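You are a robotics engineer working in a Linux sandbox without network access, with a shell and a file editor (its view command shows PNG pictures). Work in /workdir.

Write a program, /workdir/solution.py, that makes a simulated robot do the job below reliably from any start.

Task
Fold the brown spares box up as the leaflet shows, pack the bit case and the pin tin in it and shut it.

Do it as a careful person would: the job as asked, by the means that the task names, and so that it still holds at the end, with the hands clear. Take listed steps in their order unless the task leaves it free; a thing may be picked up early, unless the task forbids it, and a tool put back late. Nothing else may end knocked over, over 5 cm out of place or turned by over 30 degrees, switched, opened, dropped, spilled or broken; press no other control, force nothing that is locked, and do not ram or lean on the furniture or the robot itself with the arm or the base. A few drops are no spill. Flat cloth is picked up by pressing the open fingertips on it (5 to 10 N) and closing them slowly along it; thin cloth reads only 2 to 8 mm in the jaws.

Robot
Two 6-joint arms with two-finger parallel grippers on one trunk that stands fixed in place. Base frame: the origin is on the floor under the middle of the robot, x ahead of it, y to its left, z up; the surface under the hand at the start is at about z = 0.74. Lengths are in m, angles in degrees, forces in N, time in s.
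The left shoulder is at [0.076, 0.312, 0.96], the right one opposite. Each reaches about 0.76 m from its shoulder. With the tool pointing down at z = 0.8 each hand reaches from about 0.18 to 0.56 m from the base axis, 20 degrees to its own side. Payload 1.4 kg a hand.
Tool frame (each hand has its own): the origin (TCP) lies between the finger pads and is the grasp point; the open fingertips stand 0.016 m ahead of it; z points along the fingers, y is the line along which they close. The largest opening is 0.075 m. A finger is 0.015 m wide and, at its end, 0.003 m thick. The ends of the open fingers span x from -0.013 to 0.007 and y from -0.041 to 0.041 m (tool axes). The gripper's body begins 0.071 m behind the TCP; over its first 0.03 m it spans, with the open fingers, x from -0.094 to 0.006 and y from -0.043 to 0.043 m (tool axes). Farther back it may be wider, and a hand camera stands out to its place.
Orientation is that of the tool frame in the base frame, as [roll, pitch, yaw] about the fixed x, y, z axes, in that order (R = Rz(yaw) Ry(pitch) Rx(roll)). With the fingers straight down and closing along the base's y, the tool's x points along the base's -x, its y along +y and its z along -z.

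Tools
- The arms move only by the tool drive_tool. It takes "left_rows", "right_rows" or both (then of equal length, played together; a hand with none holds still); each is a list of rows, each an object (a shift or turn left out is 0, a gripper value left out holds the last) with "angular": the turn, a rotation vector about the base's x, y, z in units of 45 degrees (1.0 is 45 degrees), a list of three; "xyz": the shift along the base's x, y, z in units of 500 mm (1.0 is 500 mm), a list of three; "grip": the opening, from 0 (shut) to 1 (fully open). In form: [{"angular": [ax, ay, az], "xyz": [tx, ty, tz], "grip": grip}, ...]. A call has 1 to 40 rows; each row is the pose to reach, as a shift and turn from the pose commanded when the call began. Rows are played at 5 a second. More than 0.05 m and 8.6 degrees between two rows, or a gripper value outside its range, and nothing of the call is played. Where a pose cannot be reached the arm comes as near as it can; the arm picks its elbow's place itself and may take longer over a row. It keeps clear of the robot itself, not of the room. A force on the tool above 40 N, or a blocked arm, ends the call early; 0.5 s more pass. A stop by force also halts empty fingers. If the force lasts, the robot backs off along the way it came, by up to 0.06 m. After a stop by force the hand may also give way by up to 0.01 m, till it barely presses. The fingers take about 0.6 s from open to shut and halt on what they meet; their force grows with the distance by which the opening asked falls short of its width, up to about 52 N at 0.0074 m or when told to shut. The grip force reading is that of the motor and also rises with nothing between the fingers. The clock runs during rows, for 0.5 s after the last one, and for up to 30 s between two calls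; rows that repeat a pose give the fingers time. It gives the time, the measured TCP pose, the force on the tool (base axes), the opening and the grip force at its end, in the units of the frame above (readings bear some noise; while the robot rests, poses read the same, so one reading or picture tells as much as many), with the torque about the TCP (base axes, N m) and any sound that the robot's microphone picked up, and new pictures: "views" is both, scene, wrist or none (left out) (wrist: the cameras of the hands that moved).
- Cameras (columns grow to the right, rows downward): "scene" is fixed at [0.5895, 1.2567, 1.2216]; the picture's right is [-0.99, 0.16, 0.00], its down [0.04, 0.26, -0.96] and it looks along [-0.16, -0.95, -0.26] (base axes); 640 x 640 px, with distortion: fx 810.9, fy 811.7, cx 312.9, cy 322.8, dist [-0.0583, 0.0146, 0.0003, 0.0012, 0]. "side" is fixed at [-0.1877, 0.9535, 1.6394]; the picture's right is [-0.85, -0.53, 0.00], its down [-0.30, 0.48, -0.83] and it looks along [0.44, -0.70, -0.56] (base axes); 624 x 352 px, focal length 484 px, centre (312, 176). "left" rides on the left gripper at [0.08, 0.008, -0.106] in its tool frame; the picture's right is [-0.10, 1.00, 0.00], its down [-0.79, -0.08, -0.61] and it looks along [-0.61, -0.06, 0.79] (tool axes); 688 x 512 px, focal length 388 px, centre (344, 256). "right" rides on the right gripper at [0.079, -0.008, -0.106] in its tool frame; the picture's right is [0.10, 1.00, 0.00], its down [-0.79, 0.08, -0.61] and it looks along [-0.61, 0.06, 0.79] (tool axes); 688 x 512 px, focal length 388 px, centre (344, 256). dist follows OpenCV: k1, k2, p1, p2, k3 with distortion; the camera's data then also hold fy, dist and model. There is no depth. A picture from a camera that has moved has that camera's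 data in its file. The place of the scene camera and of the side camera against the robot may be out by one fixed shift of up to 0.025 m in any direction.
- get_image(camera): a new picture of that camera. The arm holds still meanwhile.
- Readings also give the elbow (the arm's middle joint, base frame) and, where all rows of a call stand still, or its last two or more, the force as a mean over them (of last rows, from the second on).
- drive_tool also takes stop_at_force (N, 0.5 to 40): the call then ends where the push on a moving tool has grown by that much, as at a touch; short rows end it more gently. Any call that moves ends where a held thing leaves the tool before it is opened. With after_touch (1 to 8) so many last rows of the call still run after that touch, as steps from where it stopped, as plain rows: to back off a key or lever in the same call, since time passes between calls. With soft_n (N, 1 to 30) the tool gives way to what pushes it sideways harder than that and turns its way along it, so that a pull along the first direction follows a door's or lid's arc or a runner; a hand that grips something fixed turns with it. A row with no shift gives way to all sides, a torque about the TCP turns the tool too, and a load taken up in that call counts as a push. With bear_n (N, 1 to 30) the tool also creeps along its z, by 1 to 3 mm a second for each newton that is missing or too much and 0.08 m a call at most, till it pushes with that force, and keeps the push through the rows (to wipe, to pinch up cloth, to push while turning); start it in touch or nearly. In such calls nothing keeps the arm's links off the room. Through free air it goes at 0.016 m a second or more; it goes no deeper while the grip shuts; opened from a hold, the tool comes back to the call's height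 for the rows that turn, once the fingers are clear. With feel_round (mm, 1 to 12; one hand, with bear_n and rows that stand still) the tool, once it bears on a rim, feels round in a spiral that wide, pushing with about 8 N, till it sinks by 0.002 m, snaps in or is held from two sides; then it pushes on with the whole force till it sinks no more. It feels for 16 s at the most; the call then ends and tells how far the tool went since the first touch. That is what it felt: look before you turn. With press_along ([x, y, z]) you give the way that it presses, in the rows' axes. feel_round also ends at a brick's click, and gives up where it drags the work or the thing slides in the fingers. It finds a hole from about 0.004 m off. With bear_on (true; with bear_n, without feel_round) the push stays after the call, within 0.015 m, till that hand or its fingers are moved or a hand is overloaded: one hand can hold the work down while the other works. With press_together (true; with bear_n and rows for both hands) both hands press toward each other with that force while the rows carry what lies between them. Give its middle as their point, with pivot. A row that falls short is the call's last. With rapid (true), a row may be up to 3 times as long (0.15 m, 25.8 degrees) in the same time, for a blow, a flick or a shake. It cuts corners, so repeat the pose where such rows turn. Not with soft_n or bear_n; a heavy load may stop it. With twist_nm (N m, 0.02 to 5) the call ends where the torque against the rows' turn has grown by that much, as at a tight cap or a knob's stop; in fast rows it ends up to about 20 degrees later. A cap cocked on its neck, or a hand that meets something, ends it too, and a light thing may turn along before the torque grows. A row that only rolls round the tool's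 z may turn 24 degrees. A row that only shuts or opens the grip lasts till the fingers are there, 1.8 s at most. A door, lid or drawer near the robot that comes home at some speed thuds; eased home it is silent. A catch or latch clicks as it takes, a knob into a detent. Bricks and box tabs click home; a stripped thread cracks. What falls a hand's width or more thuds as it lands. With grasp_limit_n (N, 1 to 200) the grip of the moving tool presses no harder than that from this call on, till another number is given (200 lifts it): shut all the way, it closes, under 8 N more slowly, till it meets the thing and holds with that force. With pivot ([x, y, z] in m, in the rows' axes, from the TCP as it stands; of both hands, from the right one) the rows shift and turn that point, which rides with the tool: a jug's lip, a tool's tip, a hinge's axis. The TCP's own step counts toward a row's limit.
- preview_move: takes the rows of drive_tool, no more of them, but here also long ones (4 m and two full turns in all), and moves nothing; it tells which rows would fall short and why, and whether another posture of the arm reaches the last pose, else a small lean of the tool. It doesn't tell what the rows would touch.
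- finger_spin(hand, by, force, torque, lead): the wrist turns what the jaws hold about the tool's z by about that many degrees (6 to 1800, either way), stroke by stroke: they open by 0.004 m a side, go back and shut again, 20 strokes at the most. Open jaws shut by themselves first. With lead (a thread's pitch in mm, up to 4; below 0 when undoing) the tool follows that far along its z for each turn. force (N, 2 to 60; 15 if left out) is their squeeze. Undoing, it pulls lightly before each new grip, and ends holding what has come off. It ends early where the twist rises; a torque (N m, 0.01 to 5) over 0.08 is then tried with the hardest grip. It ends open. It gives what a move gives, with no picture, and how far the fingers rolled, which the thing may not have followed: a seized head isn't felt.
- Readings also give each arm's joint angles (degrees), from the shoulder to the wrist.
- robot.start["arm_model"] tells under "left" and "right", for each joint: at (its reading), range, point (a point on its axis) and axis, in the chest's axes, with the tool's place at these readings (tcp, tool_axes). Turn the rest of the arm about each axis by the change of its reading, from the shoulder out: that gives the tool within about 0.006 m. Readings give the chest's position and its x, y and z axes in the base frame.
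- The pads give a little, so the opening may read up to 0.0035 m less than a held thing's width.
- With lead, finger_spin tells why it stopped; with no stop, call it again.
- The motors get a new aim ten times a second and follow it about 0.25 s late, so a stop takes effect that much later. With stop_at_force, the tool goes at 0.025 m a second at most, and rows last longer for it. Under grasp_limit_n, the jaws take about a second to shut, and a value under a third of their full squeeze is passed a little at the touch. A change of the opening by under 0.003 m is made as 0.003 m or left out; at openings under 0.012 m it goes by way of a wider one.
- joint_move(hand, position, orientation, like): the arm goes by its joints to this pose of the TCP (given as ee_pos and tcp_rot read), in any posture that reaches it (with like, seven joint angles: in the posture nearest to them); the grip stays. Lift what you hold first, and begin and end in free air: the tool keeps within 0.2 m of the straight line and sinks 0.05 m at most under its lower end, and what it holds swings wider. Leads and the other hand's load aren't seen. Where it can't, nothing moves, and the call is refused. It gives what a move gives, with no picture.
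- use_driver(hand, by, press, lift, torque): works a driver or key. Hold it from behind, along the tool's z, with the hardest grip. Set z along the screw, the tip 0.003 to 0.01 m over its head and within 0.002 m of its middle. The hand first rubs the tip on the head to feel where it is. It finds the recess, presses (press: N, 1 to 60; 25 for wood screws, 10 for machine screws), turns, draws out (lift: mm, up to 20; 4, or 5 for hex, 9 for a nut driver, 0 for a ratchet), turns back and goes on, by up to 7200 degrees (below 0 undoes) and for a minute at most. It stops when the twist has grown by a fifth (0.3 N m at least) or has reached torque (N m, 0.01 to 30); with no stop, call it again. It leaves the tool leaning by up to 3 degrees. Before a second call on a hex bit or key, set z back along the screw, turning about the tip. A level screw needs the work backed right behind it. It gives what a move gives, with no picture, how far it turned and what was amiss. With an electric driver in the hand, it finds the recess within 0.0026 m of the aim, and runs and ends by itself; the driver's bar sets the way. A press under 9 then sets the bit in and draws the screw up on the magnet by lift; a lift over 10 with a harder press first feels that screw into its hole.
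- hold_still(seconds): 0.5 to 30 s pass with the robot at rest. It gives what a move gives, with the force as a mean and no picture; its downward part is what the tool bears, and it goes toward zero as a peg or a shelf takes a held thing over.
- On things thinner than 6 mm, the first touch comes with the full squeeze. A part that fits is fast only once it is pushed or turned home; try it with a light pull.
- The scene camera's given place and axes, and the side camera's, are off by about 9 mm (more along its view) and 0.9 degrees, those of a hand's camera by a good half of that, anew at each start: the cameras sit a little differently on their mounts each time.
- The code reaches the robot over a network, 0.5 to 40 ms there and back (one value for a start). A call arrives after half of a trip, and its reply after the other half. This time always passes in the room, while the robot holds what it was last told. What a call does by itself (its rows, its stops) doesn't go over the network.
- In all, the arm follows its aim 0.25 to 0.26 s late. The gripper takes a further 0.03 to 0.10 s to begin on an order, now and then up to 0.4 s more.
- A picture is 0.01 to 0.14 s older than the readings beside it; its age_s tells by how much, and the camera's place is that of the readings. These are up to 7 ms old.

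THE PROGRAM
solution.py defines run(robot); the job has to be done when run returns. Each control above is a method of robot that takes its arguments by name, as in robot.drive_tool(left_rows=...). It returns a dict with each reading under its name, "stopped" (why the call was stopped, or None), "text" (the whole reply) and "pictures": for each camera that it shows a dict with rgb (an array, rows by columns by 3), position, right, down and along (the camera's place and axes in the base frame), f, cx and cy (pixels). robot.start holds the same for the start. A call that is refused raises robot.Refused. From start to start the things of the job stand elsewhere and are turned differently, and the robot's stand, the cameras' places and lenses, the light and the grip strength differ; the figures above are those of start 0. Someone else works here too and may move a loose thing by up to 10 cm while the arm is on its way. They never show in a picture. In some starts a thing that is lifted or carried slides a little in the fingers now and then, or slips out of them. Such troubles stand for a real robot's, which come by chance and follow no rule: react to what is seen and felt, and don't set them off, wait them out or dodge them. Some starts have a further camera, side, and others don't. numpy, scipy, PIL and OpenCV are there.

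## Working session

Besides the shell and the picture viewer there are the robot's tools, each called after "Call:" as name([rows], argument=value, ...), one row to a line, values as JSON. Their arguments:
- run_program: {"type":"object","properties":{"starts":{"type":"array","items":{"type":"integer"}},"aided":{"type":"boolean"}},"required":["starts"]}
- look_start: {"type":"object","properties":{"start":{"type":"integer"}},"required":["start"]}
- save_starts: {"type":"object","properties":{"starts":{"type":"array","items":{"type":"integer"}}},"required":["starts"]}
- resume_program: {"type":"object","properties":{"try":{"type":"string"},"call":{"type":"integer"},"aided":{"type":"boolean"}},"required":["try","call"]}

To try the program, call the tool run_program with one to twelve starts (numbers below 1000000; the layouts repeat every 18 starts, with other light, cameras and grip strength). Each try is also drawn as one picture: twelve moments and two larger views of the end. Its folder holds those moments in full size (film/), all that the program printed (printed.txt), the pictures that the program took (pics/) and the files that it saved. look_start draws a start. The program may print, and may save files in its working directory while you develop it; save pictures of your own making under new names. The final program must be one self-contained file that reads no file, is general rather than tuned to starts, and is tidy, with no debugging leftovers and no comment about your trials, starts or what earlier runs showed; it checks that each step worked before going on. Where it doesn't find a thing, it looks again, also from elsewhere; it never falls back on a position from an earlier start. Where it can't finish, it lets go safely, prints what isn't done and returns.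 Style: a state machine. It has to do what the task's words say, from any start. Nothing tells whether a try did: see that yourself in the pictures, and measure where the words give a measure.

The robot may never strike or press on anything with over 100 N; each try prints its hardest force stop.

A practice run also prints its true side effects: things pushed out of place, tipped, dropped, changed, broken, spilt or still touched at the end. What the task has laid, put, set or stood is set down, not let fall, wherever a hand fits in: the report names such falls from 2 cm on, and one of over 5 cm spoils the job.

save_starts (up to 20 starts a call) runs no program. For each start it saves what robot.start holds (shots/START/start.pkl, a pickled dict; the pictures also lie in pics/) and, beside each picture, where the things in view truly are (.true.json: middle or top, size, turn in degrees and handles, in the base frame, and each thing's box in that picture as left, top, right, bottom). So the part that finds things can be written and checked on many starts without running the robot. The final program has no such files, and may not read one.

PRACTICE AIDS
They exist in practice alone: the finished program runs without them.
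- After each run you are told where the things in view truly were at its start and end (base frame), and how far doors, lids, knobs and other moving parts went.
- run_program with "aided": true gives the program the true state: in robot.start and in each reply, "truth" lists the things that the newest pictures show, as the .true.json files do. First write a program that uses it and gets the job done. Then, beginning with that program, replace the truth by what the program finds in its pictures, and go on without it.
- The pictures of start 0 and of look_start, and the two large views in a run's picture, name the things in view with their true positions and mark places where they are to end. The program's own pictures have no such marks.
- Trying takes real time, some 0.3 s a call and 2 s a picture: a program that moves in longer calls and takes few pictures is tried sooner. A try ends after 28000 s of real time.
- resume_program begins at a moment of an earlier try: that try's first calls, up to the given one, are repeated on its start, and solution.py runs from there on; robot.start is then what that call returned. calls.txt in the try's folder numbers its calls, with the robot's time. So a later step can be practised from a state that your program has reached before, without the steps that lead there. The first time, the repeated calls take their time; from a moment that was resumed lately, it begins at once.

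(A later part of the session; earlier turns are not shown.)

View /tmp/all.png

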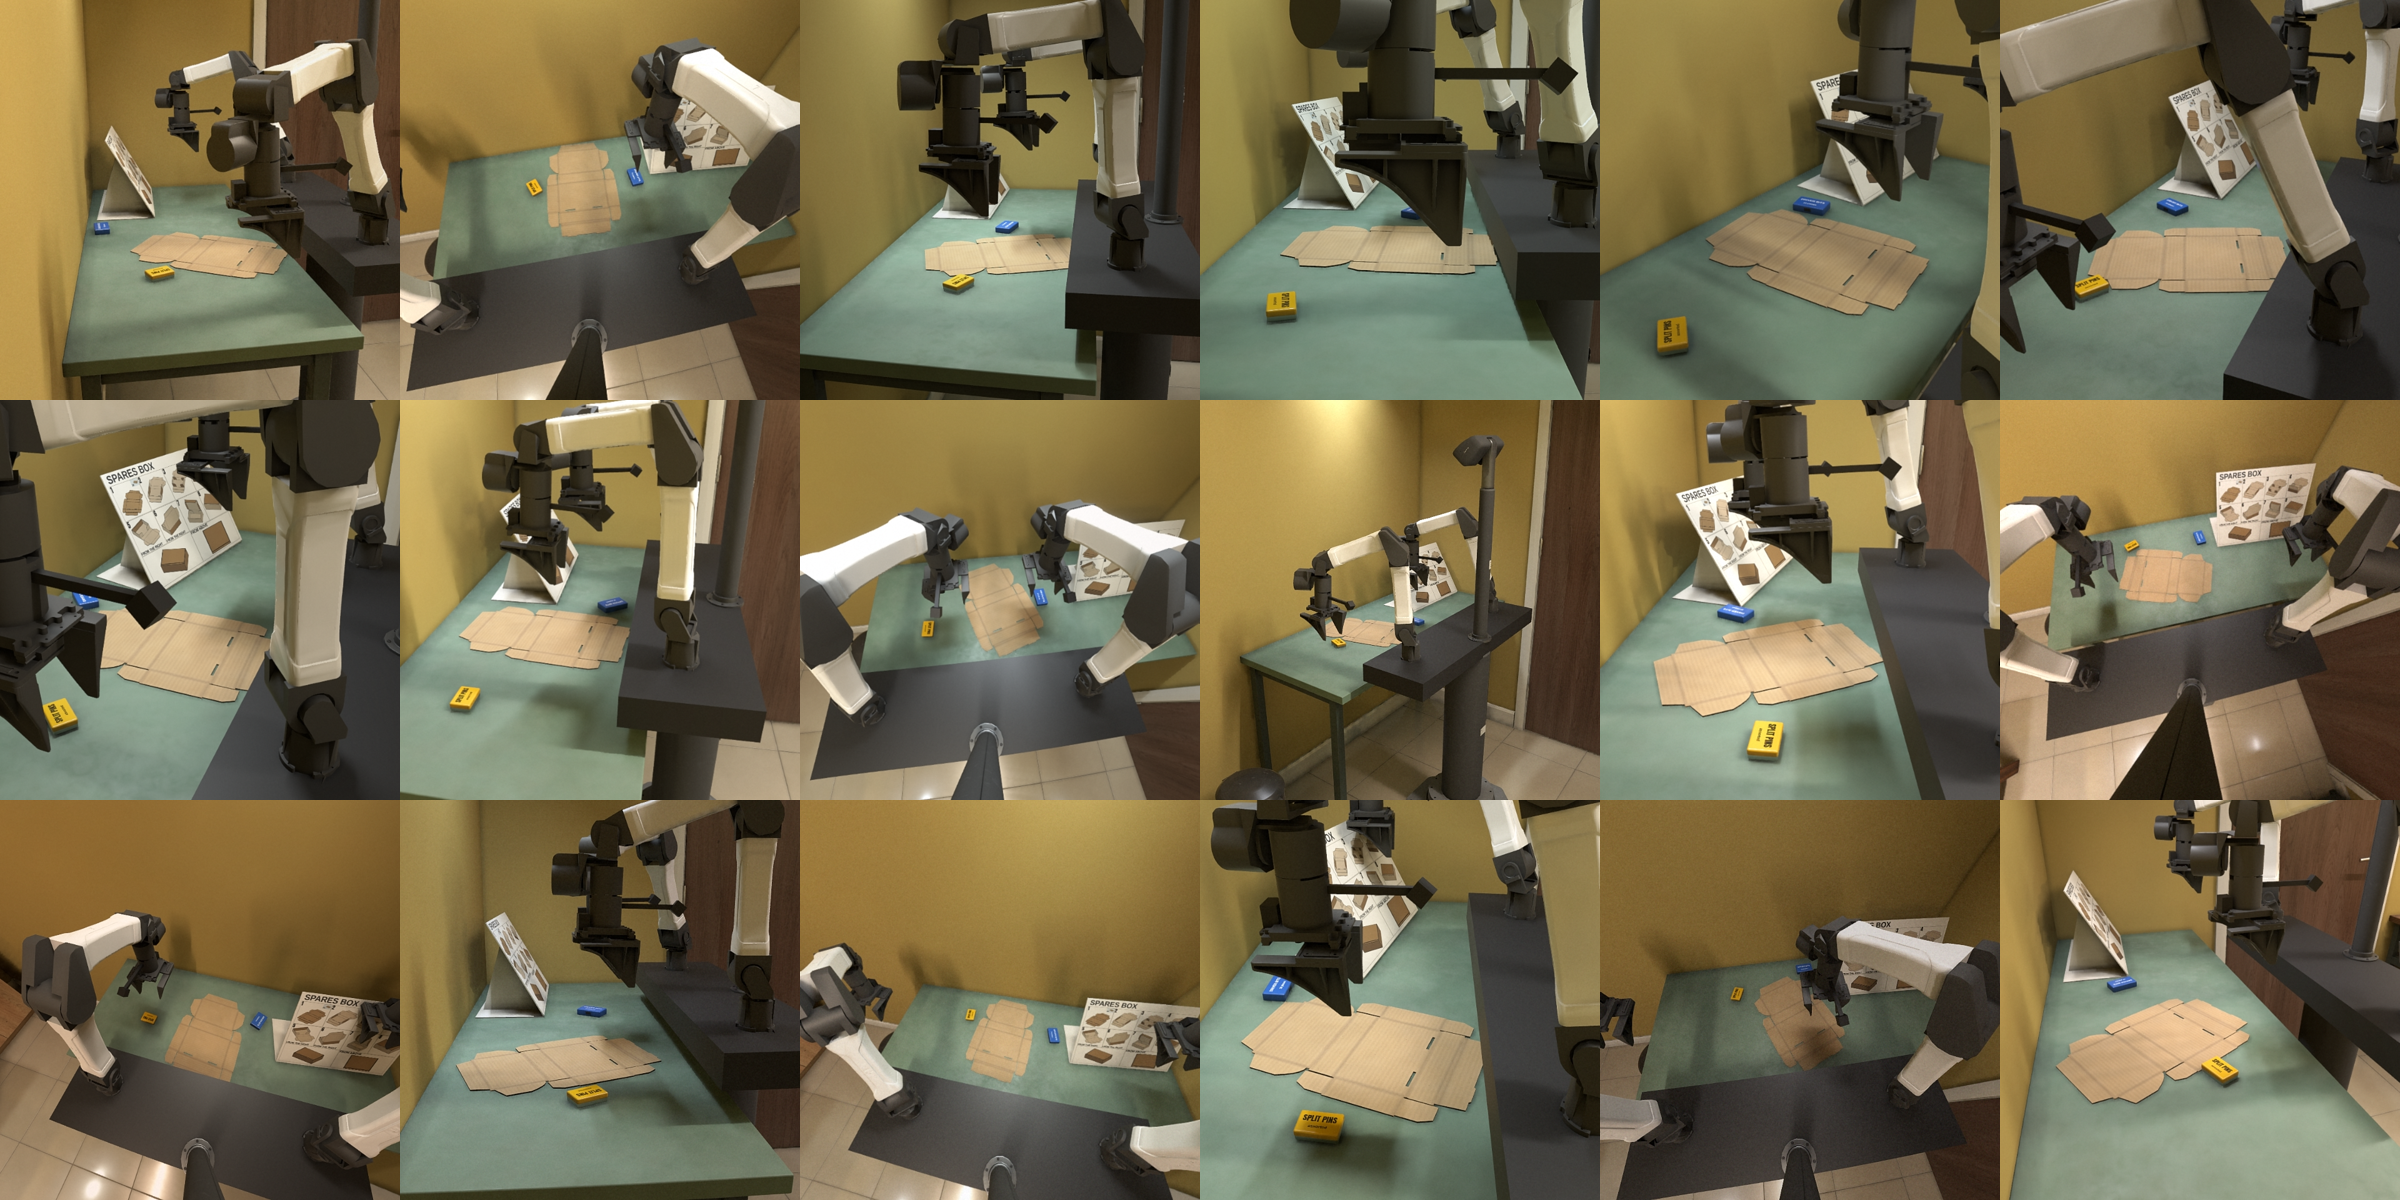

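```bash
cd /workdir; cat > /tmp/a.py <<'E'
import json,pickle,glob
import numpy as np
for s in range(18):
    seen={}
    for f in glob.glob(f'shots/{s}/pics/*.true.json'):
        for t in json.load(open(f))['things']:
            seen[t['name']]=t
    d=pickle.load(open(f'shots/{s}/start.pkl','rb'))
    o=f'{s:2d} '
    for n in ['brown spares box','bit case','pin tin','box leaflet']:
        t=seen.get(n)
        o+= f"{n[:3]} {t['centre'][0]:.3f} {t['centre'][1]:+.3f} {t['yaw']:+4.0f} | " if t else ' '*25
    print(o,'L',np.round(d['left_ee_pos'],2),'R',np.round(d['right_ee_pos'],2), 'cam',np.round(d['pictures']['scene']['position'],2),int(d['pictures']['scene']['f']),d['pictures']['scene']['rgb'].shape[:2],'side' in d['pictures'], d['pictures']['left']['rgb'].shape[:2], round(d['pictures']['left']['f']))
print({k:(v if k!='rgb' else 0) for k,v in d['pictures']['scene'].items()})
E
python3 /tmp/a.py
```

```text
 0 bro 0.333 +0.030 -121 | bit 0.669 -0.234  -85 | pin 0.520 +0.149  +22 | box 0.584 -0.551  -92 |  L [0.33 0.53 0.95] R [ 0.33 -0.53  0.95] cam [0.59 1.26 1.22] 810 (640, 640) True (512, 688) 388
 1 bro 0.407 -0.049  -94 | bit 0.448 -0.266 -175 | pin 0.470 +0.129  +23 | box 0.533 -0.546  -94 |  L [0.35 0.49 0.95] R [ 0.32 -0.23  1.01] cam [ 0.03 -0.01  1.45] 339 (640, 640) True (512, 688) 388
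 2 bro 0.296 -0.055  -71 | bit 0.367 -0.245  +76 | pin 0.408 +0.180  +64 |                           L [0.28 0.43 1.01] R [ 0.28 -0.18  1.01] cam [0.13 1.19 1.2 ] 810 (640, 640) True (512, 688) 388
 3 bro 0.297 +0.082  -94 | bit 0.298 -0.153 -121 | pin 0.485 +0.367 +105 |                           L [0.26 0.59 0.95] R [ 0.33 -0.07  0.95] cam [0.28 1.02 1.07] 810 (640, 640) True (512, 688) 388
 4 bro 0.465 -0.073  -85 | bit 0.621 -0.220 -168 | pin 0.529 +0.251  -38 | box 0.626 -0.512  -91 |  L [0.26 0.08 1.01] R [ 0.31 -0.54  0.95] cam [0.05 0.58 1.21] 769 (640, 640) True (512, 688) 388
 5 bro 0.348 -0.004  -66 | bit 0.534 -0.186 +158 | pin 0.512 +0.210 -118 | box 0.539 -0.505  -90 |  L [0.33 0.53 0.95] R [ 0.26 -0.46  0.99] cam [0.02 0.84 1.26] 793 (640, 640) True (512, 688) 388
 6 bro 0.332 -0.014  -87 | bit 0.641 -0.097  -43 | pin 0.457 +0.258  -36 |                           L [0.25 0.48 1.01] R [ 0.3  -0.14  1.02] cam [0.01 0.75 1.3 ] 810 (640, 640) True (512, 688) 388
 7 bro 0.336 +0.039  -94 | bit 0.237 -0.151  +40 | pin 0.475 +0.345  -90 |                           L [0.31 0.24 1.  ] R [ 0.26 -0.08  1.01] cam [0.11 1.12 1.36] 810 (640, 640) True (512, 688) 388
 8 bro 0.364 -0.104  -73 | bit 0.421 -0.270 -177 | pin 0.326 +0.193 +176 |                           L [0.33 0.07 0.95] R [ 0.33 -0.22  0.95] cam [ 0.04 -0.01  1.45] 309 (640, 640) True (512, 688) 388
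 9 bro 0.481 -0.033  -76 | bit 0.406 -0.235   -4 | pin 0.521 +0.170 +159 |                           L [0.27 0.45 0.95] R [ 0.35 -0.19  0.95] cam [-0.84  1.62  1.59] 810 (640, 640) True (512, 688) 388
10 bro 0.317 -0.077  -65 | bit 0.457 -0.245  -25 | pin 0.342 +0.172  +87 |                           L [0.26 0.07 0.98] R [ 0.34 -0.2   0.95] cam [0.29 0.68 1.16] 676 (640, 640) True (512, 688) 388
11 bro 0.457 +0.059 +163 | bit 0.609 -0.180   +4 | pin 0.635 +0.152 +112 | box 0.626 -0.468  -93 |  L [0.34 0.2  0.95] R [ 0.27 -0.46  0.95] cam [ 0.02 -0.02  1.45] 286 (640, 640) True (512, 688) 388
12 bro 0.295 +0.058  -96 | bit 0.466 -0.145 +157 | pin 0.350 +0.321  +86 | box 0.427 -0.424  -83 |  L [0.36 0.28 0.95] R [ 0.37 -0.46  0.95] cam [0.04 0.02 1.46] 295 (640, 640) True (512, 688) 388
13 bro 0.371 +0.125  -70 | bit 0.317 -0.242 +148 | pin 0.371 +0.335  +25 |                           L [0.29 0.26 0.95] R [ 0.27 -0.02  0.95] cam [0.44 1.16 1.12] 810 (640, 640) True (512, 688) 388
14 bro 0.382 +0.069  -96 | bit 0.466 -0.169 -170 | pin 0.502 +0.244   +4 | box 0.461 -0.440  -85 |  L [0.3  0.56 0.95] R [ 0.28 -0.44  1.02] cam [0.05 0.02 1.47] 277 (640, 640) True (512, 688) 388
15 bro 0.307 +0.058 -107 | bit 0.552 -0.122  -91 | pin 0.388 +0.241 +177 | box 0.431 -0.417 -104 |  L [0.34 0.2  0.95] R [ 0.36 -0.48  0.95] cam [0.26 0.68 1.26] 768 (640, 640) True (512, 688) 388
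16 bro 0.354 -0.075  -67 | bit 0.644 -0.127  -88 | pin 0.542 +0.185  -17 |                           L [0.27 0.45 0.98] R [ 0.31 -0.13  0.95] cam [ 0.04 -0.01  1.46] 308 (640, 640) True (512, 688) 388
17 bro 0.468 +0.057  -62 | bit 0.561 -0.224  +20 | pin 0.419 +0.220 +113 | box 0.624 -0.506  -92 |  L [0.31 0.13 0.95] R [ 0.27 -0.45  0.97] cam [0.6  0.72 1.18] 572 (640, 640) True (512, 688) 388
{'position': array([0.6037, 0.7214, 1.1835]), 'right': array([-0.9577,  0.2878,  0.    ]), 'down': array([ 0.1313,  0.4371, -0.8898]), 'along': array([-0.256 , -0.8521, -0.4564]), 'f': 572.2, 'cx': 312.9, 'cy': 322.8, 'fy': 572.8, 'dist': array([-0.0583,  0.0146,  0.0003,  0.0012,  0.    ]), 'model': 'radial', 'age_s': 0.106, 'rgb': 0}
```

View /workdir/shots/15/pics/000_scene.png

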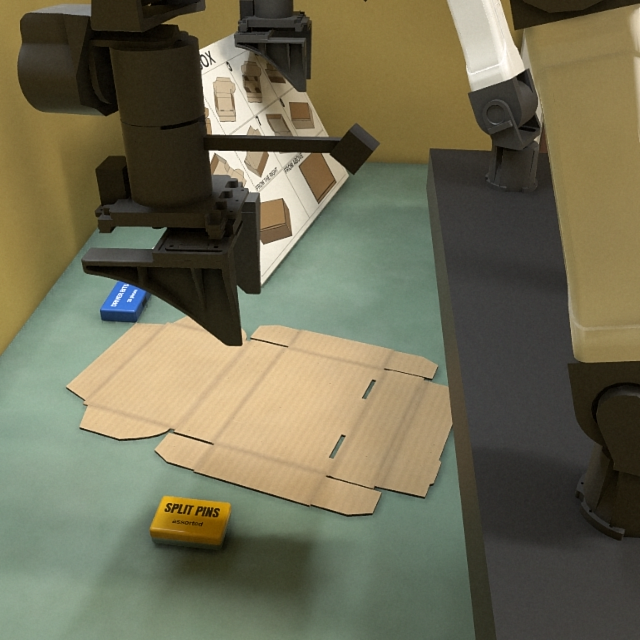

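```bash
cd /workdir; mkdir -p dev; cat > dev/lib0.py <<'E'
import numpy as np, cv2, pickle
from scipy.spatial.transform import Rotation as Ro
from PIL import Image
def rpy(a): return Ro.from_euler('xyz',a,degrees=True).as_matrix()
def rv(v): return Ro.from_rotvec(v).as_matrix()
def Rx(a): return rv([np.radians(a),0,0])
def Ry(a): return rv([0,np.radians(a),0])
def Rz(a): return rv([0,0,np.radians(a)])
DOWN=np.diag([-1.,1,-1])
class Rig:
    def __init__(s,robot):
        s.r=robot; s.last=robot.start
        s.p={h:np.array(robot.start[h+'_ee_pos']) for h in('left','right')}
        s.R={h:rpy(robot.start[h+'_tcp_rot']) for h in('left','right')}
    def rows(s,h,p,R,g=None,step=0.04,ang=8,n=None):
        d=np.array(p)-s.p[h]; w=Ro.from_matrix(R@s.R[h].T).as_rotvec()
        n=n or max(1,int(np.ceil(max(np.linalg.norm(d)/step,np.degrees(np.linalg.norm(w))/ang))))
        rows=[dict(xyz=list(d*(i+1)/n/0.5),angular=list(np.degrees(w)*(i+1)/n/45)) for i in range(n)]
        if g is not None:
            for r in rows: r['grip']=g
        return rows
    def go(s,h,p,R,g=None,step=0.04,ang=8,hold=1,**k):
        rows=s.rows(h,p,R,g,step,ang); rows+= [rows[-1]]*hold
        o=s.r.drive_tool(**{h+'_rows':rows},**k); s.last=o
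        s.p[h]=np.array(p,float); s.R[h]=R
        e=np.array(o[h+'_ee_pos'])-p; a=np.degrees(Ro.from_matrix(rpy(o[h+'_tcp_rot'])@R.T).as_rotvec())
        print(h,np.round(p,3),'err',np.round(e*1000,1),np.round(a,1),'F',o[h+'_force'],o['stopped'])
        return o
E
cat dev/lib0.py > solution.py; cat >> solution.py <<'E'
def run(robot):
    g=Rig(robot)
    o=g.go('right',[0.30,-0.53,0.98],Ry(-40)@DOWN,views='wrist')
    print(o['text']); print(o.keys())
    o=g.go('right',[0.40,-0.53,1.05],Ry(-40)@DOWN,views='wrist')
    o=g.go('right',[0.47,-0.45,1.07],Ry(-40)@DOWN,views='wrist')
    o=g.go('right',[0.47,-0.62,1.07],Ry(-40)@DOWN,views='wrist')
    o=g.go('right',[0.43,-0.62,0.98],Ry(-40)@DOWN,views='wrist')
    o=g.go('right',[0.43,-0.45,0.98],Ry(-40)@DOWN,views='wrist')
    o=g.go('left',[0.42,0.05,1.0],Ry(0)@DOWN,views='both')
    o=g.go('left',[0.46,0.03,0.98],Ry(10)@DOWN,views='both')
    print(o['text'])
E
```

```text
(no output)
```

Call:
run_program(starts=[0], aided=true)

```text
start 0: the program ran to its end; ended at 13 s after 8 calls; force stops 0; side effects: none; picture: runs/002_start0/film.png
truly, at the start (base frame, m): brown spares box middle [0.333, 0.03, 0.741], turned -121.0 degrees; bit case middle [0.669, -0.234, 0.749], turned -85.0 degrees; brown spares box inside top [0.334, 0.029, 0.743], turned -121.0 degrees; pin tin middle [0.52, 0.149, 0.749], turned 22.0 degrees; box leaflet middle [0.584, -0.551, 0.873], turned -92.0 degrees; brown spares box left front ear middle [0.317, 0.171, 0.741], turned to -0.0 degrees (shut 90.0, open 0.0); brown spares box right lid wing middle [0.422, -0.142, 0.741], turned to 0.0 degrees (shut 90.0, open 0.0)
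truly, at the end (base frame, m): brown spares box middle [0.333, 0.03, 0.741], turned -121.0 degrees; bit case middle [0.669, -0.234, 0.749], turned -85.0 degrees; brown spares box inside top [0.334, 0.029, 0.743], turned -121.0 degrees; pin tin middle [0.52, 0.149, 0.749], turned 22.0 degrees; box leaflet middle [0.584, -0.551, 0.873], turned -92.0 degrees; brown spares box left side middle [0.391, 0.128, 0.741], turned to 0.0 degrees (shut 90.0, open 0.0); brown spares box left back ear middle [0.462, 0.085, 0.741], turned to 0.0 degrees (shut 90.0, open 0.0); brown spares box left front ear middle [0.317, 0.171, 0.741], turned to -0.0 degrees (shut 90.0, open 0.0); brown spares box back wall middle [0.405, -0.012, 0.741], turned to -0.0 degrees (shut 90.0, open 0.0); brown spares box left lid wing middle [0.526, 0.035, 0.741], turned to 0.0 degrees (shut 90.0, open 0.0); brown spares box front wall middle [0.261, 0.073, 0.741], turned to -0.0 degrees (shut 90.0, open 0.0); brown spares box wall top middle [0.24, 0.085, 0.741], turned to -0.0 degrees (shut 90.0, open 0.0); brown spares box inner wall middle [0.219, 0.098, 0.741], turned to 0.0 degrees (shut 90.0, open 0.0); brown spares box lid middle [0.472, -0.052, 0.741], turned to -0.0 degrees (shut 90.0, open 0.0); brown spares box right side middle [0.275, -0.067, 0.741], turned to 0.0 degrees (shut 90.0, open 0.0); brown spares box right back ear middle [0.347, -0.109, 0.741], turned to 0.0 degrees (shut 90.0, open 0.0)
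truly, parts that move: brown spares box left front ear turns from 90 (shut) to 0 (open) degrees: -0 at the start, -0 to -0 on the way, -0 at the end; brown spares box right lid wing turns from 90 (shut) to 0 (open) degrees: 0 at the start, 0 to 0 on the way, 0 at the end; brown spares box right back ear turns from 90 (shut) to 0 (open) degrees: 0 at the start, 0 to 0 on the way, 0 at the end; brown spares box lid flap turns from 90 (shut) to 0 (open) degrees: 0 at the start, 0 to 0 on the way, 0 at the end; brown spares box left side turns from 90 (shut) to 0 (open) degrees: 0 at the start, 0 to 0 on the way, 0 at the end; brown spares box left back ear turns from 90 (shut) to 0 (open) degrees: 0 at the start, 0 to 0 on the way, 0 at the end; brown spares box back wall turns from 90 (shut) to 0 (open) degrees: -0 at the start, -0 to -0 on the way, -0 at the end; brown spares box left lid wing turns from 90 (shut) to 0 (open) degrees: 0 at the start, 0 to 0 on the way, 0 at the end
_force: 0.1
left_joint angles: [-35.8, 25.1, 0.0, 80.0, 74.4, 90.9, -35.8]
left_elbow: [0.167, 0.3771, 1.1989]
right_ee_pos: [0.301, -0.5293, 0.9794]
right_tcp_rot: [-179.8, 39.7, -179.9]
right_force: [1.7, 0.1, 1.0]
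right_moment: [-0.02, 0.05, 0.0]
right_grip_width: 0.075
right_gripper_force: 0.1
right_joint angles: [-53.6, -4.3, 0.0, 113.0, 45.0, 59.1, -46.3]
right_elbow: [0.0598, -0.2999, 1.2231]
right joints allow a turn about the tool's z of: [170.0, -70.0]
chest position: [0.0002, -0.0, 0.96]
chest axes: [[1.0, 0.0, 0.0], [0.0, 1.0, 0.0], [0.0, 0.0, 1.0]]
dict_keys(['stopped', 'text', 't', 'left_ee_pos', 'left_tcp_rot', 'left_force', 'left_moment', 'left_grip_width', 'left_gripper_force', 'left_joint angles', 'left_elbow', 'right_ee_pos', 'right_tcp_rot', 'right_force', 'right_moment', 'right_grip_width', 'right_gripper_force', 'right_joint angles', 'right_elbow', "right joints allow a turn about the tool's z of", 'chest position', 'chest axes', 'truth', 'pictures'])
right [ 0.4  -0.53  1.05] err [-0.1  0.4  2. ] [-0.4 -0.3  0.1] F [-1.2, 0.7, -0.3] None
right [ 0.47 -0.45  1.07] err [ 1.7 -1.   2.1] [-0.3 -0.2  0.2] F [0.0, 0.3, -0.9] None
right [ 0.47 -0.62  1.07] err [ 2.7 12.2 -3.6] [-0.2  0.3 -0.1] F [-0.5, 2.1, -1.9] None
right [ 0.43 -0.62  0.98] err [-0.1 14.7 -4.1] [ 0.2  0.7 -0.1] F [0.4, -1.1, 0.1] None
right [ 0.43 -0.45  0.98] err [ 2.2 10.   0. ] [-0.1  0.1  0.2] F [0.2, -0.6, 1.6] None
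left [0.42 0.05 1.  ] err [-13.2  90.3 -11.2] [-0.6 -1.9  0.2] F [-0.9, 0.6, -1.7] None
left [0.46 0.03 0.98] err [-52.2 109.2   8.2] [ -0.6 -11.9   0.2] F [-0.8, 0.6, 0.5] None
t: 12.8
left_ee_pos: [0.4078, 0.1392, 0.9882]
left_tcp_rot: [-179.4, 1.9, -179.8]
left_force: [-0.8, 0.6, 0.5]
left_moment: [-0.02, -0.06, -0.01]
left_grip_width: 0.075
left_gripper_force: 0.0
left_joint angles: [22.3, 34.0, 0.0, 58.1, 85.9, 90.2, 22.5]
left_elbow: [0.2149, 0.2359, 1.179]
left hand out of reach, approached as far as the arm can: row 1 (row 1: joint 4 at its end (1 is at the shoulder); short by 0.024 m and 5.0 degrees)
right_ee_pos: [0.4316, -0.4394, 0.9793]
right_tcp_rot: [-179.9, 39.8, -179.7]
right_force: [0.4, 0.1, 0.6]
right_moment: [0.0, 0.03, 0.01]
right_grip_width: 0.075
right_gripper_force: 0.0
right_joint angles: [-25.0, 3.3, 0.0, 107.2, 32.5, 74.2, -20.0]
right_elbow: [0.0922, -0.315, 1.224]
left joints allow a turn about the tool's z of: [140.0, -90.0]
chest position: [0.0002, -0.0, 0.96]
chest axes: [[1.0, 0.0, 0.0], [0.0, 1.0, 0.0], [0.0, 0.0, 1.0]]
```

```bash
cd /workdir; ls runs/002_start0 runs/002_start0/pics; cat runs/002_start0/calls.txt | cut -c1-200; python3 -c "
from PIL import Image
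import glob
fs=sorted(glob.glob('runs/002_start0/pics/*right.png'))
print(fs)
W=Image.new('RGB',(688*3,512*2))
for i,f in enumerate(fs[-6:]): W.paste(Image.open(f).rotate(180),(i%3*688,i//3*512))
W.save('/tmp/v.png')"
```

```text
runs/002_start0:
calls.txt
film
film.png
pics
printed.txt
solution.py

runs/002_start0/pics:
000_left.json
000_left.png
000_right.json
000_right.png
000_scene.json
000_scene.png
000_side.json
000_side.png
001_right.json
001_right.png
002_right.json
002_right.png
003_right.json
003_right.png
004_right.json
004_right.png
006_right.json
006_right.png
007_right.json
007_right.png
008_left.json
008_left.png
008_scene.json
008_scene.png
009_left.json
009_left.png
009_scene.json
009_scene.png
1 1.8 s drive_tool
2 3.3 s drive_tool
3 4.7 s drive_tool
4 6.2 s drive_tool
5 7.6 s drive_tool
6 9.3 s drive_tool
7 12.1 s drive_tool
8 12.8 s drive_tool
['runs/002_start0/pics/000_right.png', 'runs/002_start0/pics/001_right.png', 'runs/002_start0/pics/002_right.png', 'runs/002_start0/pics/003_right.png', 'runs/002_start0/pics/004_right.png', 'runs/002_start0/pics/006_right.png', 'runs/002_start0/pics/007_right.png']
```

View /tmp/v.png

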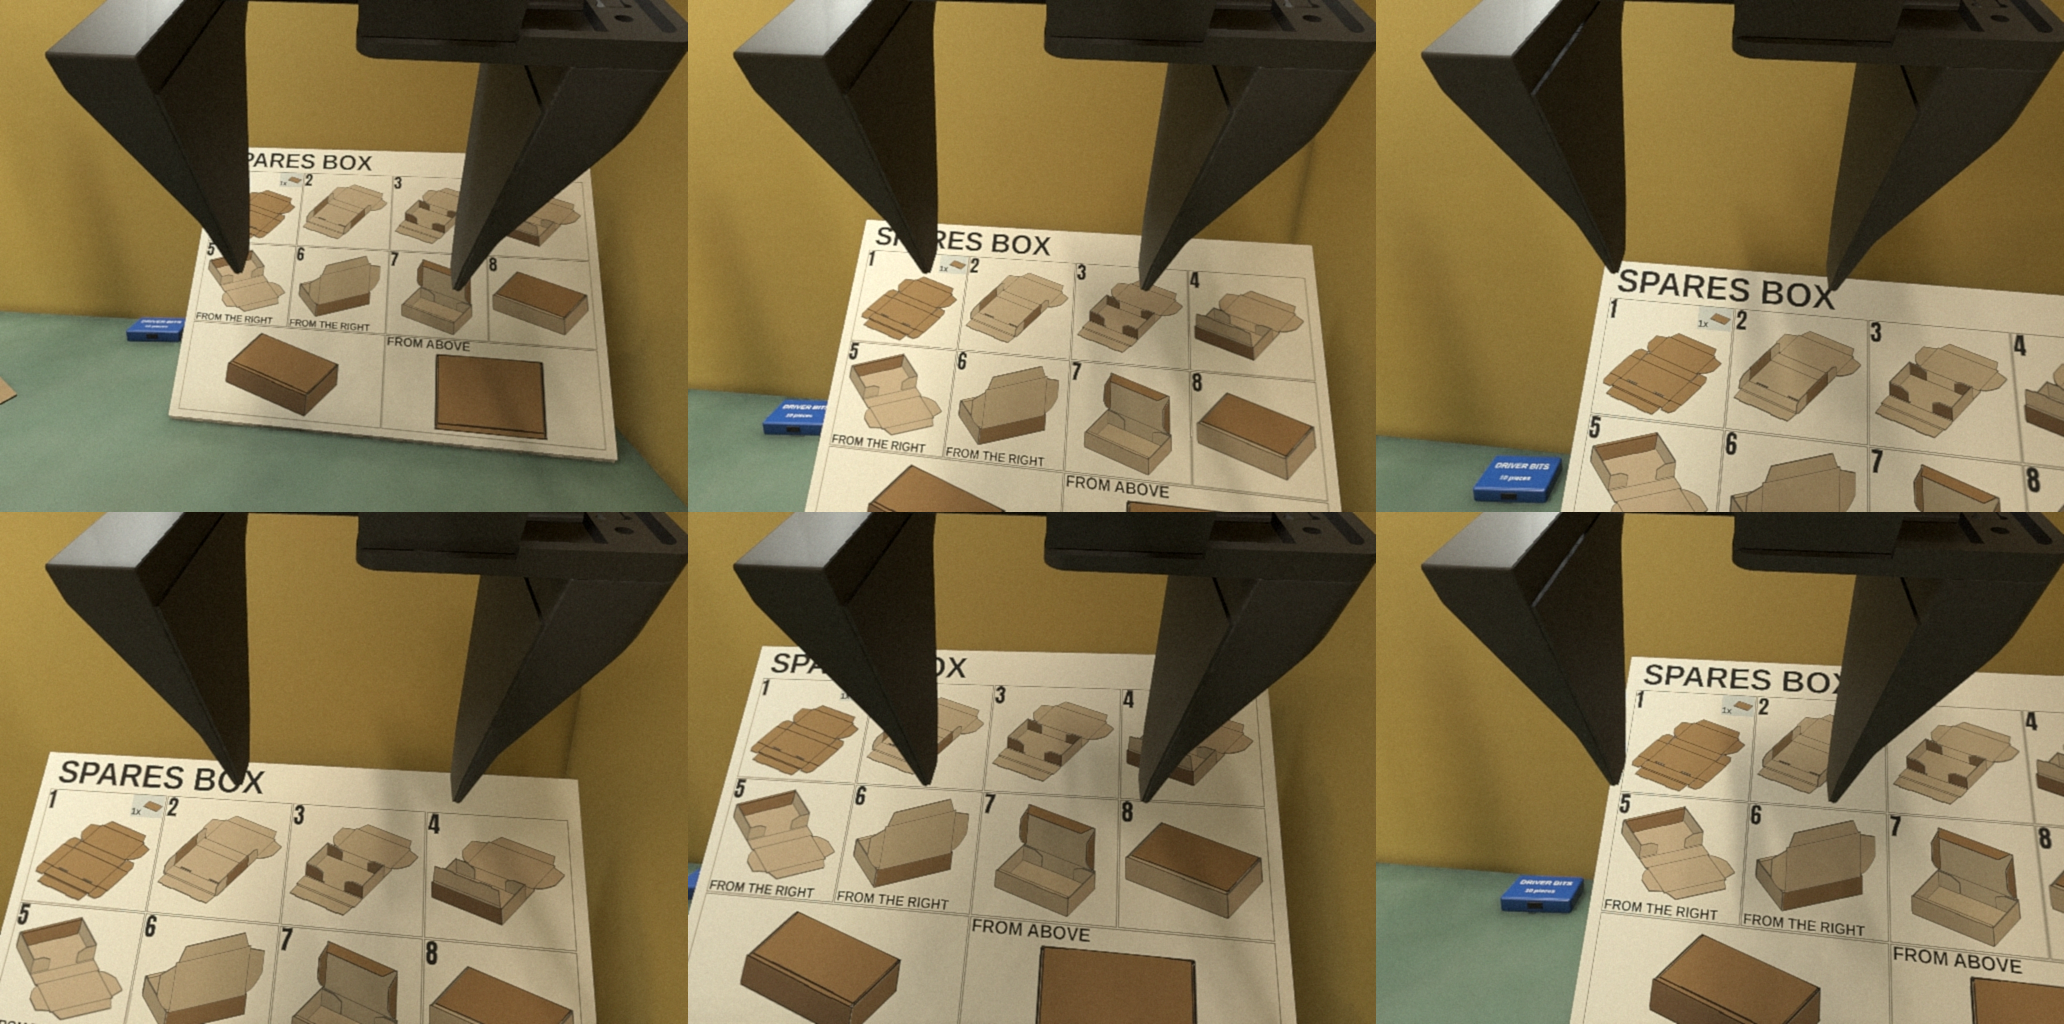

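```bash
cd /workdir; python3 -c "
from PIL import Image
a=Image.open('runs/002_start0/pics/006_right.png').rotate(180).crop((0,130,660,512)).resize((1650,955),Image.LANCZOS)
a.save('/tmp/v.png')
W=Image.new('RGB',(688*2,512))
for i,f in enumerate(['008','009']): W.paste(Image.open(f'runs/002_start0/pics/{f}_left.png'),(i*688,0))
W.save('/tmp/v2.png')"
```

```text
(no output)
```

View /tmp/v.png

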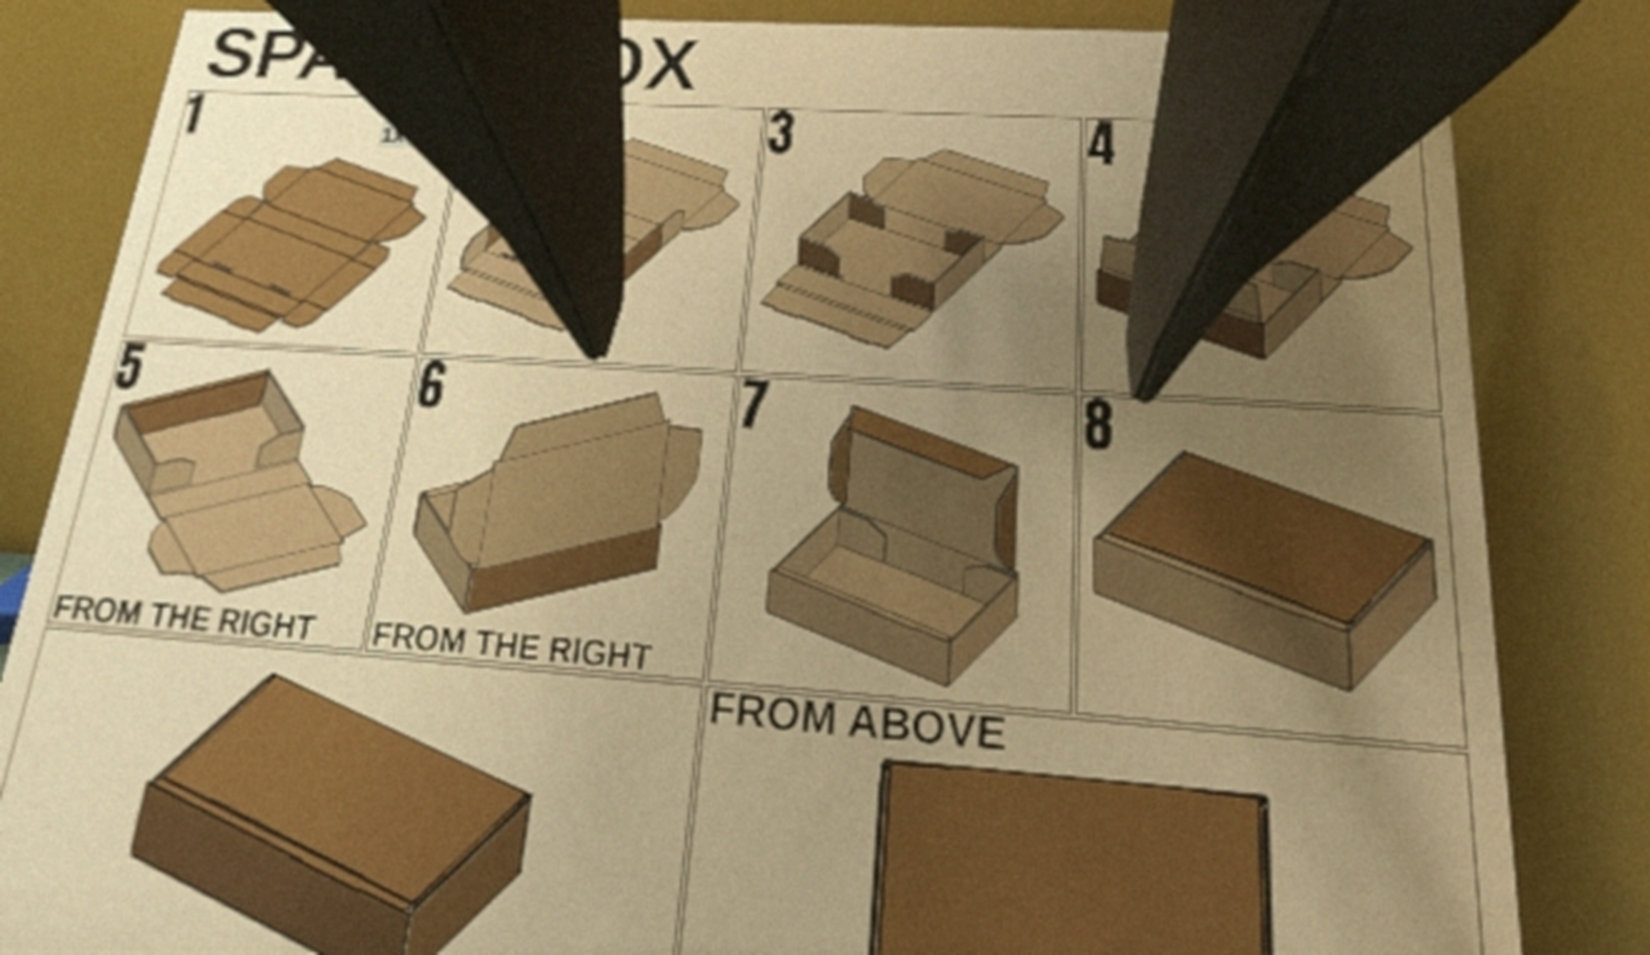

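View /tmp/v2.png

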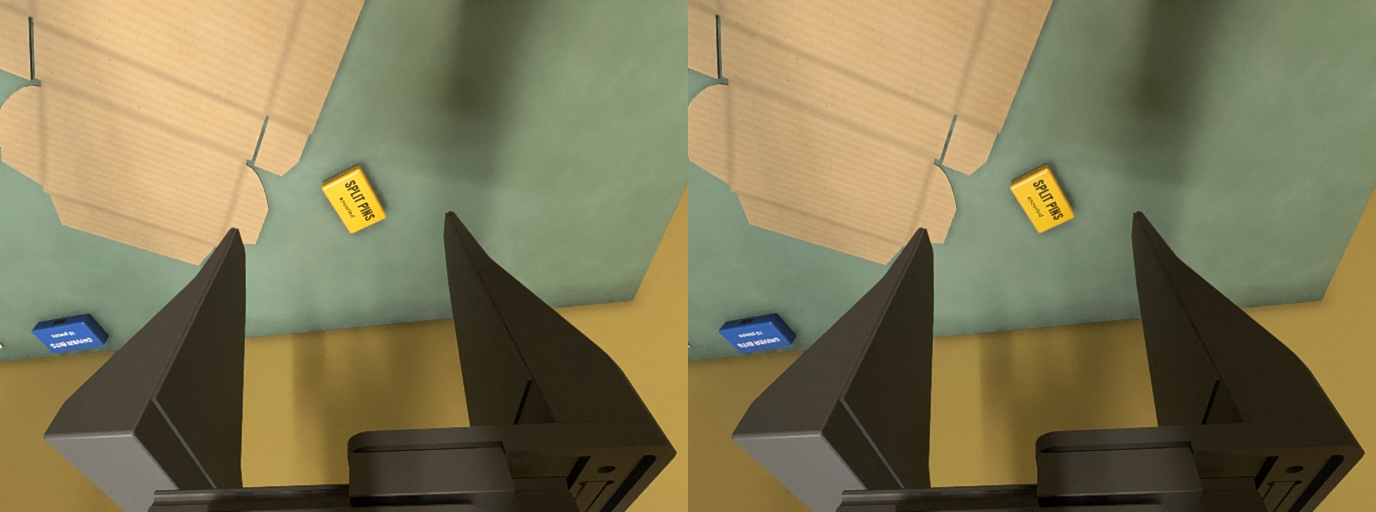

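```bash
cd /workdir; cat > dev/kin.py <<'E'
import numpy as np
from scipy.spatial.transform import Rotation as Ro
def rv(v):
    v=np.asarray(v,float); t=np.sqrt(v@v)
    if t<1e-12: return np.eye(3)
    x,y,z=v/t; K=np.array([[0,-z,y],[z,0,-x],[-y,x,0]])
    return np.eye(3)+np.sin(t)*K+(1-np.cos(t))*K@K
def logr(R): return Ro.from_matrix(R).as_rotvec()
def T_(R,p):
    T=np.eye(4); T[:3,:3]=R; T[:3,3]=p; return T
def inv(T): return T_(T[:3,:3].T,-T[:3,:3].T@T[:3,3])
J6=[0,1,3,4,5,6]
class Kin:
    def __init__(s,start,h):
        m=start['arm_model'][h]; c=np.array(start['chest position'])
        s.q0=np.radians(np.array(m['at'])[J6]); s.lim=np.radians(np.array(m['range'])[J6])
        s.pt=np.array(m['point'])[J6]+c; a=np.array(m['axis'])[J6]; s.ax=a/np.linalg.norm(a,axis=1)[:,None]
        U,_,V=np.linalg.svd(np.array(m['tool_axes']).T)
        s.T0=T_(U@V,np.array(m['tcp'])+c)
    def fk(s,q,jac=False):
        R=np.eye(3); p=np.zeros(3); A=[];P=[]
        for i in range(6):
            A.append(R@s.ax[i]); P.append(R@s.pt[i]+p)
            r=rv(s.ax[i]*(q[i]-s.q0[i])); p=p+R@(s.pt[i]-r@s.pt[i]); R=R@r
        T=T_(R,p)@s.T0
        if not jac: return T
        A=np.array(A);P=np.array(P)
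        return T,np.vstack([np.cross(A,T[:3,3]-P).T,A.T]),P
    def ik(s,T,q,it=30):
        q=np.array(q,float)
        for _ in range(it):
            F,J,_=s.fk(q,True)
            e=np.r_[T[:3,3]-F[:3,3],logr(T[:3,:3]@F[:3,:3].T)]
            if np.abs(e).max()<1e-5: break
            W=np.array([1,1,1,.2,.2,.2]); Jw=J*W[:,None]
            d=np.linalg.solve(Jw.T@Jw+1e-5*np.eye(6),Jw.T@(e*W))
            q+=d*min(1,0.4/np.abs(d).max())
        ok=np.abs(e).max()<1e-3
        return q,(np.degrees(min((q-s.lim[:,0]).min(),(s.lim[:,1]-q).min())) if ok else -99)
E
cat > /tmp/a.py <<'E'
import sys; sys.path.insert(0,'dev')
from kin import *; from lib0 import Rx,Ry,Rz,DOWN,rpy
import pickle
d=pickle.load(open('shots/0/start.pkl','rb'))
k=Kin(d,'left')
T=k.fk(np.radians([22.3,34.0,58.1,85.9,90.2,22.5])); print(T[:3,3],Ro.from_matrix(T[:3,:3]).as_euler('xyz',degrees=True))
k=Kin(d,'right')
T=k.fk(np.radians([-25.0, 3.3, 107.2, 32.5, 74.2, -20.0])); print(T[:3,3],Ro.from_matrix(T[:3,:3]).as_euler('xyz',degrees=True))
k=Kin(d,'left')
# radial reach map: min forward tilt
for z in [0.75,0.8,0.85,0.9,0.95,1.0,1.05]:
    o=''
    for r in np.arange(0.15,0.76,0.05):
        ok=[]
        for t in range(-60,100,5):
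            q,m=k.ik(T_(Ry(-t)@DOWN,[0.06+r,0.3,z]),[0,0.6,1.0,1.0,1.57,0])
            if m>2: ok.append(t)
        o+=f' {r:.2f}:{min(ok):3d}..{max(ok):3d}' if ok else f' {r:.2f}:   none '
    print(z,o)
E
python3 /tmp/a.py
```

```text
[0.40783072 0.13982539 0.98818673] [-179.41730186    1.920556   -179.78072726]
[ 0.43209417 -0.43944802  0.97888483] [-179.89021066   39.78150736 -179.64453574]
0.75  0.15:-60.. 20 0.20:-60.. 30 0.25:-50.. 40 0.30:-40.. 55 0.35:-30.. 60 0.40:-20.. 65 0.45:-10.. 70 0.50:  5.. 75 0.55: 15.. 80 0.60: 30.. 90 0.65: 40.. 95 0.70: 55.. 95 0.75: 80.. 90
0.8  0.15:-60.. 25 0.20:-55.. 35 0.25:-45.. 45 0.30:-35.. 55 0.35:-25.. 65 0.40:-15.. 70 0.45: -5.. 75 0.50:  5.. 80 0.55: 20.. 85 0.60: 30.. 90 0.65: 40.. 95 0.70: 55.. 95 0.75: 75.. 95
0.85  0.15:-60.. 40 0.20:-45.. 45 0.25:-35.. 50 0.30:-30.. 60 0.35:-20.. 75 0.40:-10.. 75 0.45:  0.. 80 0.50: 10.. 85 0.55: 20.. 90 0.60: 30.. 95 0.65: 45.. 95 0.70: 55.. 95 0.75: 75.. 95
0.9  0.15:-45.. 50 0.20:-35.. 60 0.25:-30.. 60 0.30:-20.. 70 0.35:-15.. 80 0.40: -5.. 85 0.45:  0.. 85 0.50: 10.. 90 0.55: 25.. 95 0.60: 35.. 95 0.65: 45.. 95 0.70: 60.. 95 0.75: 75.. 95
0.95  0.15:-25.. 55 0.20:-20.. 65 0.25:-15.. 75 0.30:-10.. 75 0.35: -5.. 90 0.40:  0.. 90 0.45: 10.. 90 0.50: 20.. 95 0.55: 30.. 95 0.60: 40.. 95 0.65: 50.. 95 0.70: 60.. 95 0.75: 80.. 95
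1.0  0.15: -5.. 65 0.20: -5.. 75 0.25: -5.. 85 0.30:  0.. 85 0.35:  5.. 95 0.40: 10.. 95 0.45: 15.. 95 0.50: 25.. 95 0.55: 35.. 95 0.60: 45.. 95 0.65: 55.. 95 0.70: 65.. 95 0.75: 80.. 95
1.05  0.15: 15.. 70 0.20: 10.. 80 0.25: 10.. 95 0.30: 10.. 95 0.35: 15.. 95 0.40: 15.. 95 0.45: 25.. 95 0.50: 30.. 95 0.55: 40.. 95 0.60: 50.. 95 0.65: 60.. 95 0.70: 70.. 95 0.75: 90.. 95
```

```bash
cd /workdir; cat > dev/collect.py <<'E'
def run(robot):
    rng=np.random.default_rng(1)
    st=robot.start
    box=[t for t in st['truth'] if t['name']=='brown spares box'][0]
    c=np.array(box['centre']); a=np.radians(box['yaw']+90); u=np.array([np.cos(a),np.sin(a),0]); v=np.array([-u[1],u[0],0])
    data=[]
    for h,sg in (('left',1),('right',-1)):
        k=Kin(st,h); q=k.ik(T_(Ry(-15)@DOWN,[0.22,sg*0.42,1.0]),k.q0)[0]
        robot.joint_move(hand=h,position=[0.22,sg*0.42,1.0],orientation=list(Ro.from_matrix(Ry(-15)@DOWN).as_euler('xyz',degrees=True)))
    for h,sg in (('left',1),('right',-1)):
        k=Kin(st,h); P=[]
        while len(P)<NV:
            tgt=c+u*rng.uniform(-0.08,0.15)+v*rng.uniform(-0.05,0.05)
            head=np.degrees(np.arctan2(tgt[1]-sg*.3,tgt[0]-.06))
            R=Rz(head)@Ry(-rng.uniform(-10,35))@Rx(rng.uniform(-25,25))@Rz(rng.uniform(-110,110))@DOWN
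            ray=R@np.array([-0.38,0,0.92]); d=rng.uniform(0.2,0.36)
            cam=tgt-ray*d; p=cam-R@np.array([0.08,0,-0.106])
            if p[2]<0.80 or cam[2]<0.85 or p[1]*sg<-0.1 or p[0]<0.22: continue
            q,m=k.ik(T_(R,p),[0,0.6,1.0,1.0,1.57,0])
            if m<3: continue
            P.append((p,R,q))
        P.sort(key=lambda x:x[2][5])
        for i,(p,R,q) in enumerate(P):
            try:
                o=robot.joint_move(hand=h,position=list(p),orientation=list(Ro.from_matrix(R).as_euler('xyz',degrees=True)))
            except robot.Refused as e:
                print('ref',e); continue
            if i in(NV//2,NV-2): o=robot.drive_tool(**{h+'_rows':[dict(grip=0.0 if i==NV//2 else 0.5)]*4})
            im=robot.get_image(camera=h)
            if i<1: print(im.keys())
            data.append(dict(h=h,cmd=T_(R,p),o={a:b for a,b in o.items() if a not in('pictures',)},pic=im['pictures'][h]))
        robot.joint_move(hand=h,position=[0.22,sg*0.42,1.0],orientation=list(Ro.from_matrix(Ry(-15)@DOWN).as_euler('xyz',degrees=True)))
    pickle.dump(dict(start=st,data=data),open('cal.pkl','wb'))
NV=24
E
cat dev/lib0.py dev/kin.py dev/collect.py > solution.py
```

```text
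(no output)
```

Call:
run_program(starts=[1], aided=true)

```text
start 1: the program ran to its end; ended at 65 s after 104 calls; force stops 0; side effects: none; picture: runs/003_start1/film.png
truly, at the start (base frame, m): brown spares box middle [0.407, -0.049, 0.741], turned -94.0 degrees; bit case middle [0.448, -0.266, 0.749], turned -175.0 degrees; brown spares box inside top [0.409, -0.049, 0.743], turned -94.0 degrees; pin tin middle [0.47, 0.129, 0.749], turned 23.0 degrees; brown spares box right front ear middle [0.315, -0.157, 0.741], turned to -0.0 degrees (shut 90.0, open 0.0); brown spares box right side middle [0.4, -0.162, 0.741], turned to 0.0 degrees (shut 90.0, open 0.0); brown spares box right back ear middle [0.482, -0.167, 0.741], turned to 0.0 degrees (shut 90.0, open 0.0); brown spares box front wall middle [0.324, -0.044, 0.741], turned to -0.0 degrees (shut 90.0, open 0.0); brown spares box wall top middle [0.299, -0.042, 0.741], turned to -0.0 degrees (shut 90.0, open 0.0); brown spares box inner wall middle [0.275, -0.041, 0.741], turned to 0.0 degrees (shut 90.0, open 0.0); brown spares box back wall middle [0.49, -0.055, 0.741], turned to -0.0 degrees (shut 90.0, open 0.0); brown spares box right lid wing middle [0.564, -0.162, 0.741], turned to 0.0 degrees (shut 90.0, open 0.0); brown spares box left front ear middle [0.329, 0.069, 0.741], turned to -0.0 degrees (shut 90.0, open 0.0); brown spares box lid middle [0.568, -0.06, 0.741], turned to -0.0 degrees (shut 90.0, open 0.0); brown spares box left side middle [0.414, 0.064, 0.741], turned to 0.0 degrees (shut 90.0, open 0.0); box leaflet middle [0.533, -0.546, 0.873], turned -94.0 degrees
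truly, at the end (base frame, m): brown spares box middle [0.407, -0.049, 0.741], turned -94.0 degrees; bit case middle [0.448, -0.266, 0.749], turned -175.0 degrees; brown spares box inside top [0.409, -0.049, 0.743], turned -94.0 degrees; pin tin middle [0.47, 0.129, 0.749], turned 23.0 degrees; box leaflet middle [0.533, -0.546, 0.873], turned -94.0 degrees; brown spares box right front ear middle [0.315, -0.157, 0.741], turned to -0.0 degrees (shut 90.0, open 0.0); brown spares box right side middle [0.4, -0.162, 0.741], turned to 0.0 degrees (shut 90.0, open 0.0); brown spares box right back ear middle [0.482, -0.167, 0.741], turned to 0.0 degrees (shut 90.0, open 0.0)
truly, parts that move: brown spares box right front ear turns from 90 (shut) to 0 (open) degrees: -0 at the start, -0 to -0 on the way, -0 at the end; brown spares box right side turns from 90 (shut) to 0 (open) degrees: 0 at the start, 0 to 0 on the way, 0 at the end; brown spares box right back ear turns from 90 (shut) to 0 (open) degrees: 0 at the start, 0 to 0 on the way, 0 at the end; brown spares box front wall turns from 90 (shut) to 0 (open) degrees: -0 at the start, -0 to -0 on the way, -0 at the end; brown spares box wall top turns from 90 (shut) to 0 (open) degrees: -0 at the start, -0 to -0 on the way, -0 at the end; brown spares box inner wall turns from 90 (shut) to 0 (open) degrees: 0 at the start, 0 to 0 on the way, 0 at the end; brown spares box back wall turns from 90 (shut) to 0 (open) degrees: -0 at the start, -0 to -0 on the way, -0 at the end; brown spares box right lid wing turns from 90 (shut) to 0 (open) degrees: 0 at the start, 0 to 0 on the way, 0 at the end
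dict_keys(['stopped', 'text', 'taken', 'truth', 'pictures'])
dict_keys(['stopped', 'text', 'taken', 'truth', 'pictures'])
```

```bash
cd /workdir; ls runs runs/003*
```

```text
runs:
002_start0
003_start1

runs/003_start1:
cal.pkl
calls.txt
film
film.png
pics
printed.txt
solution.py
```

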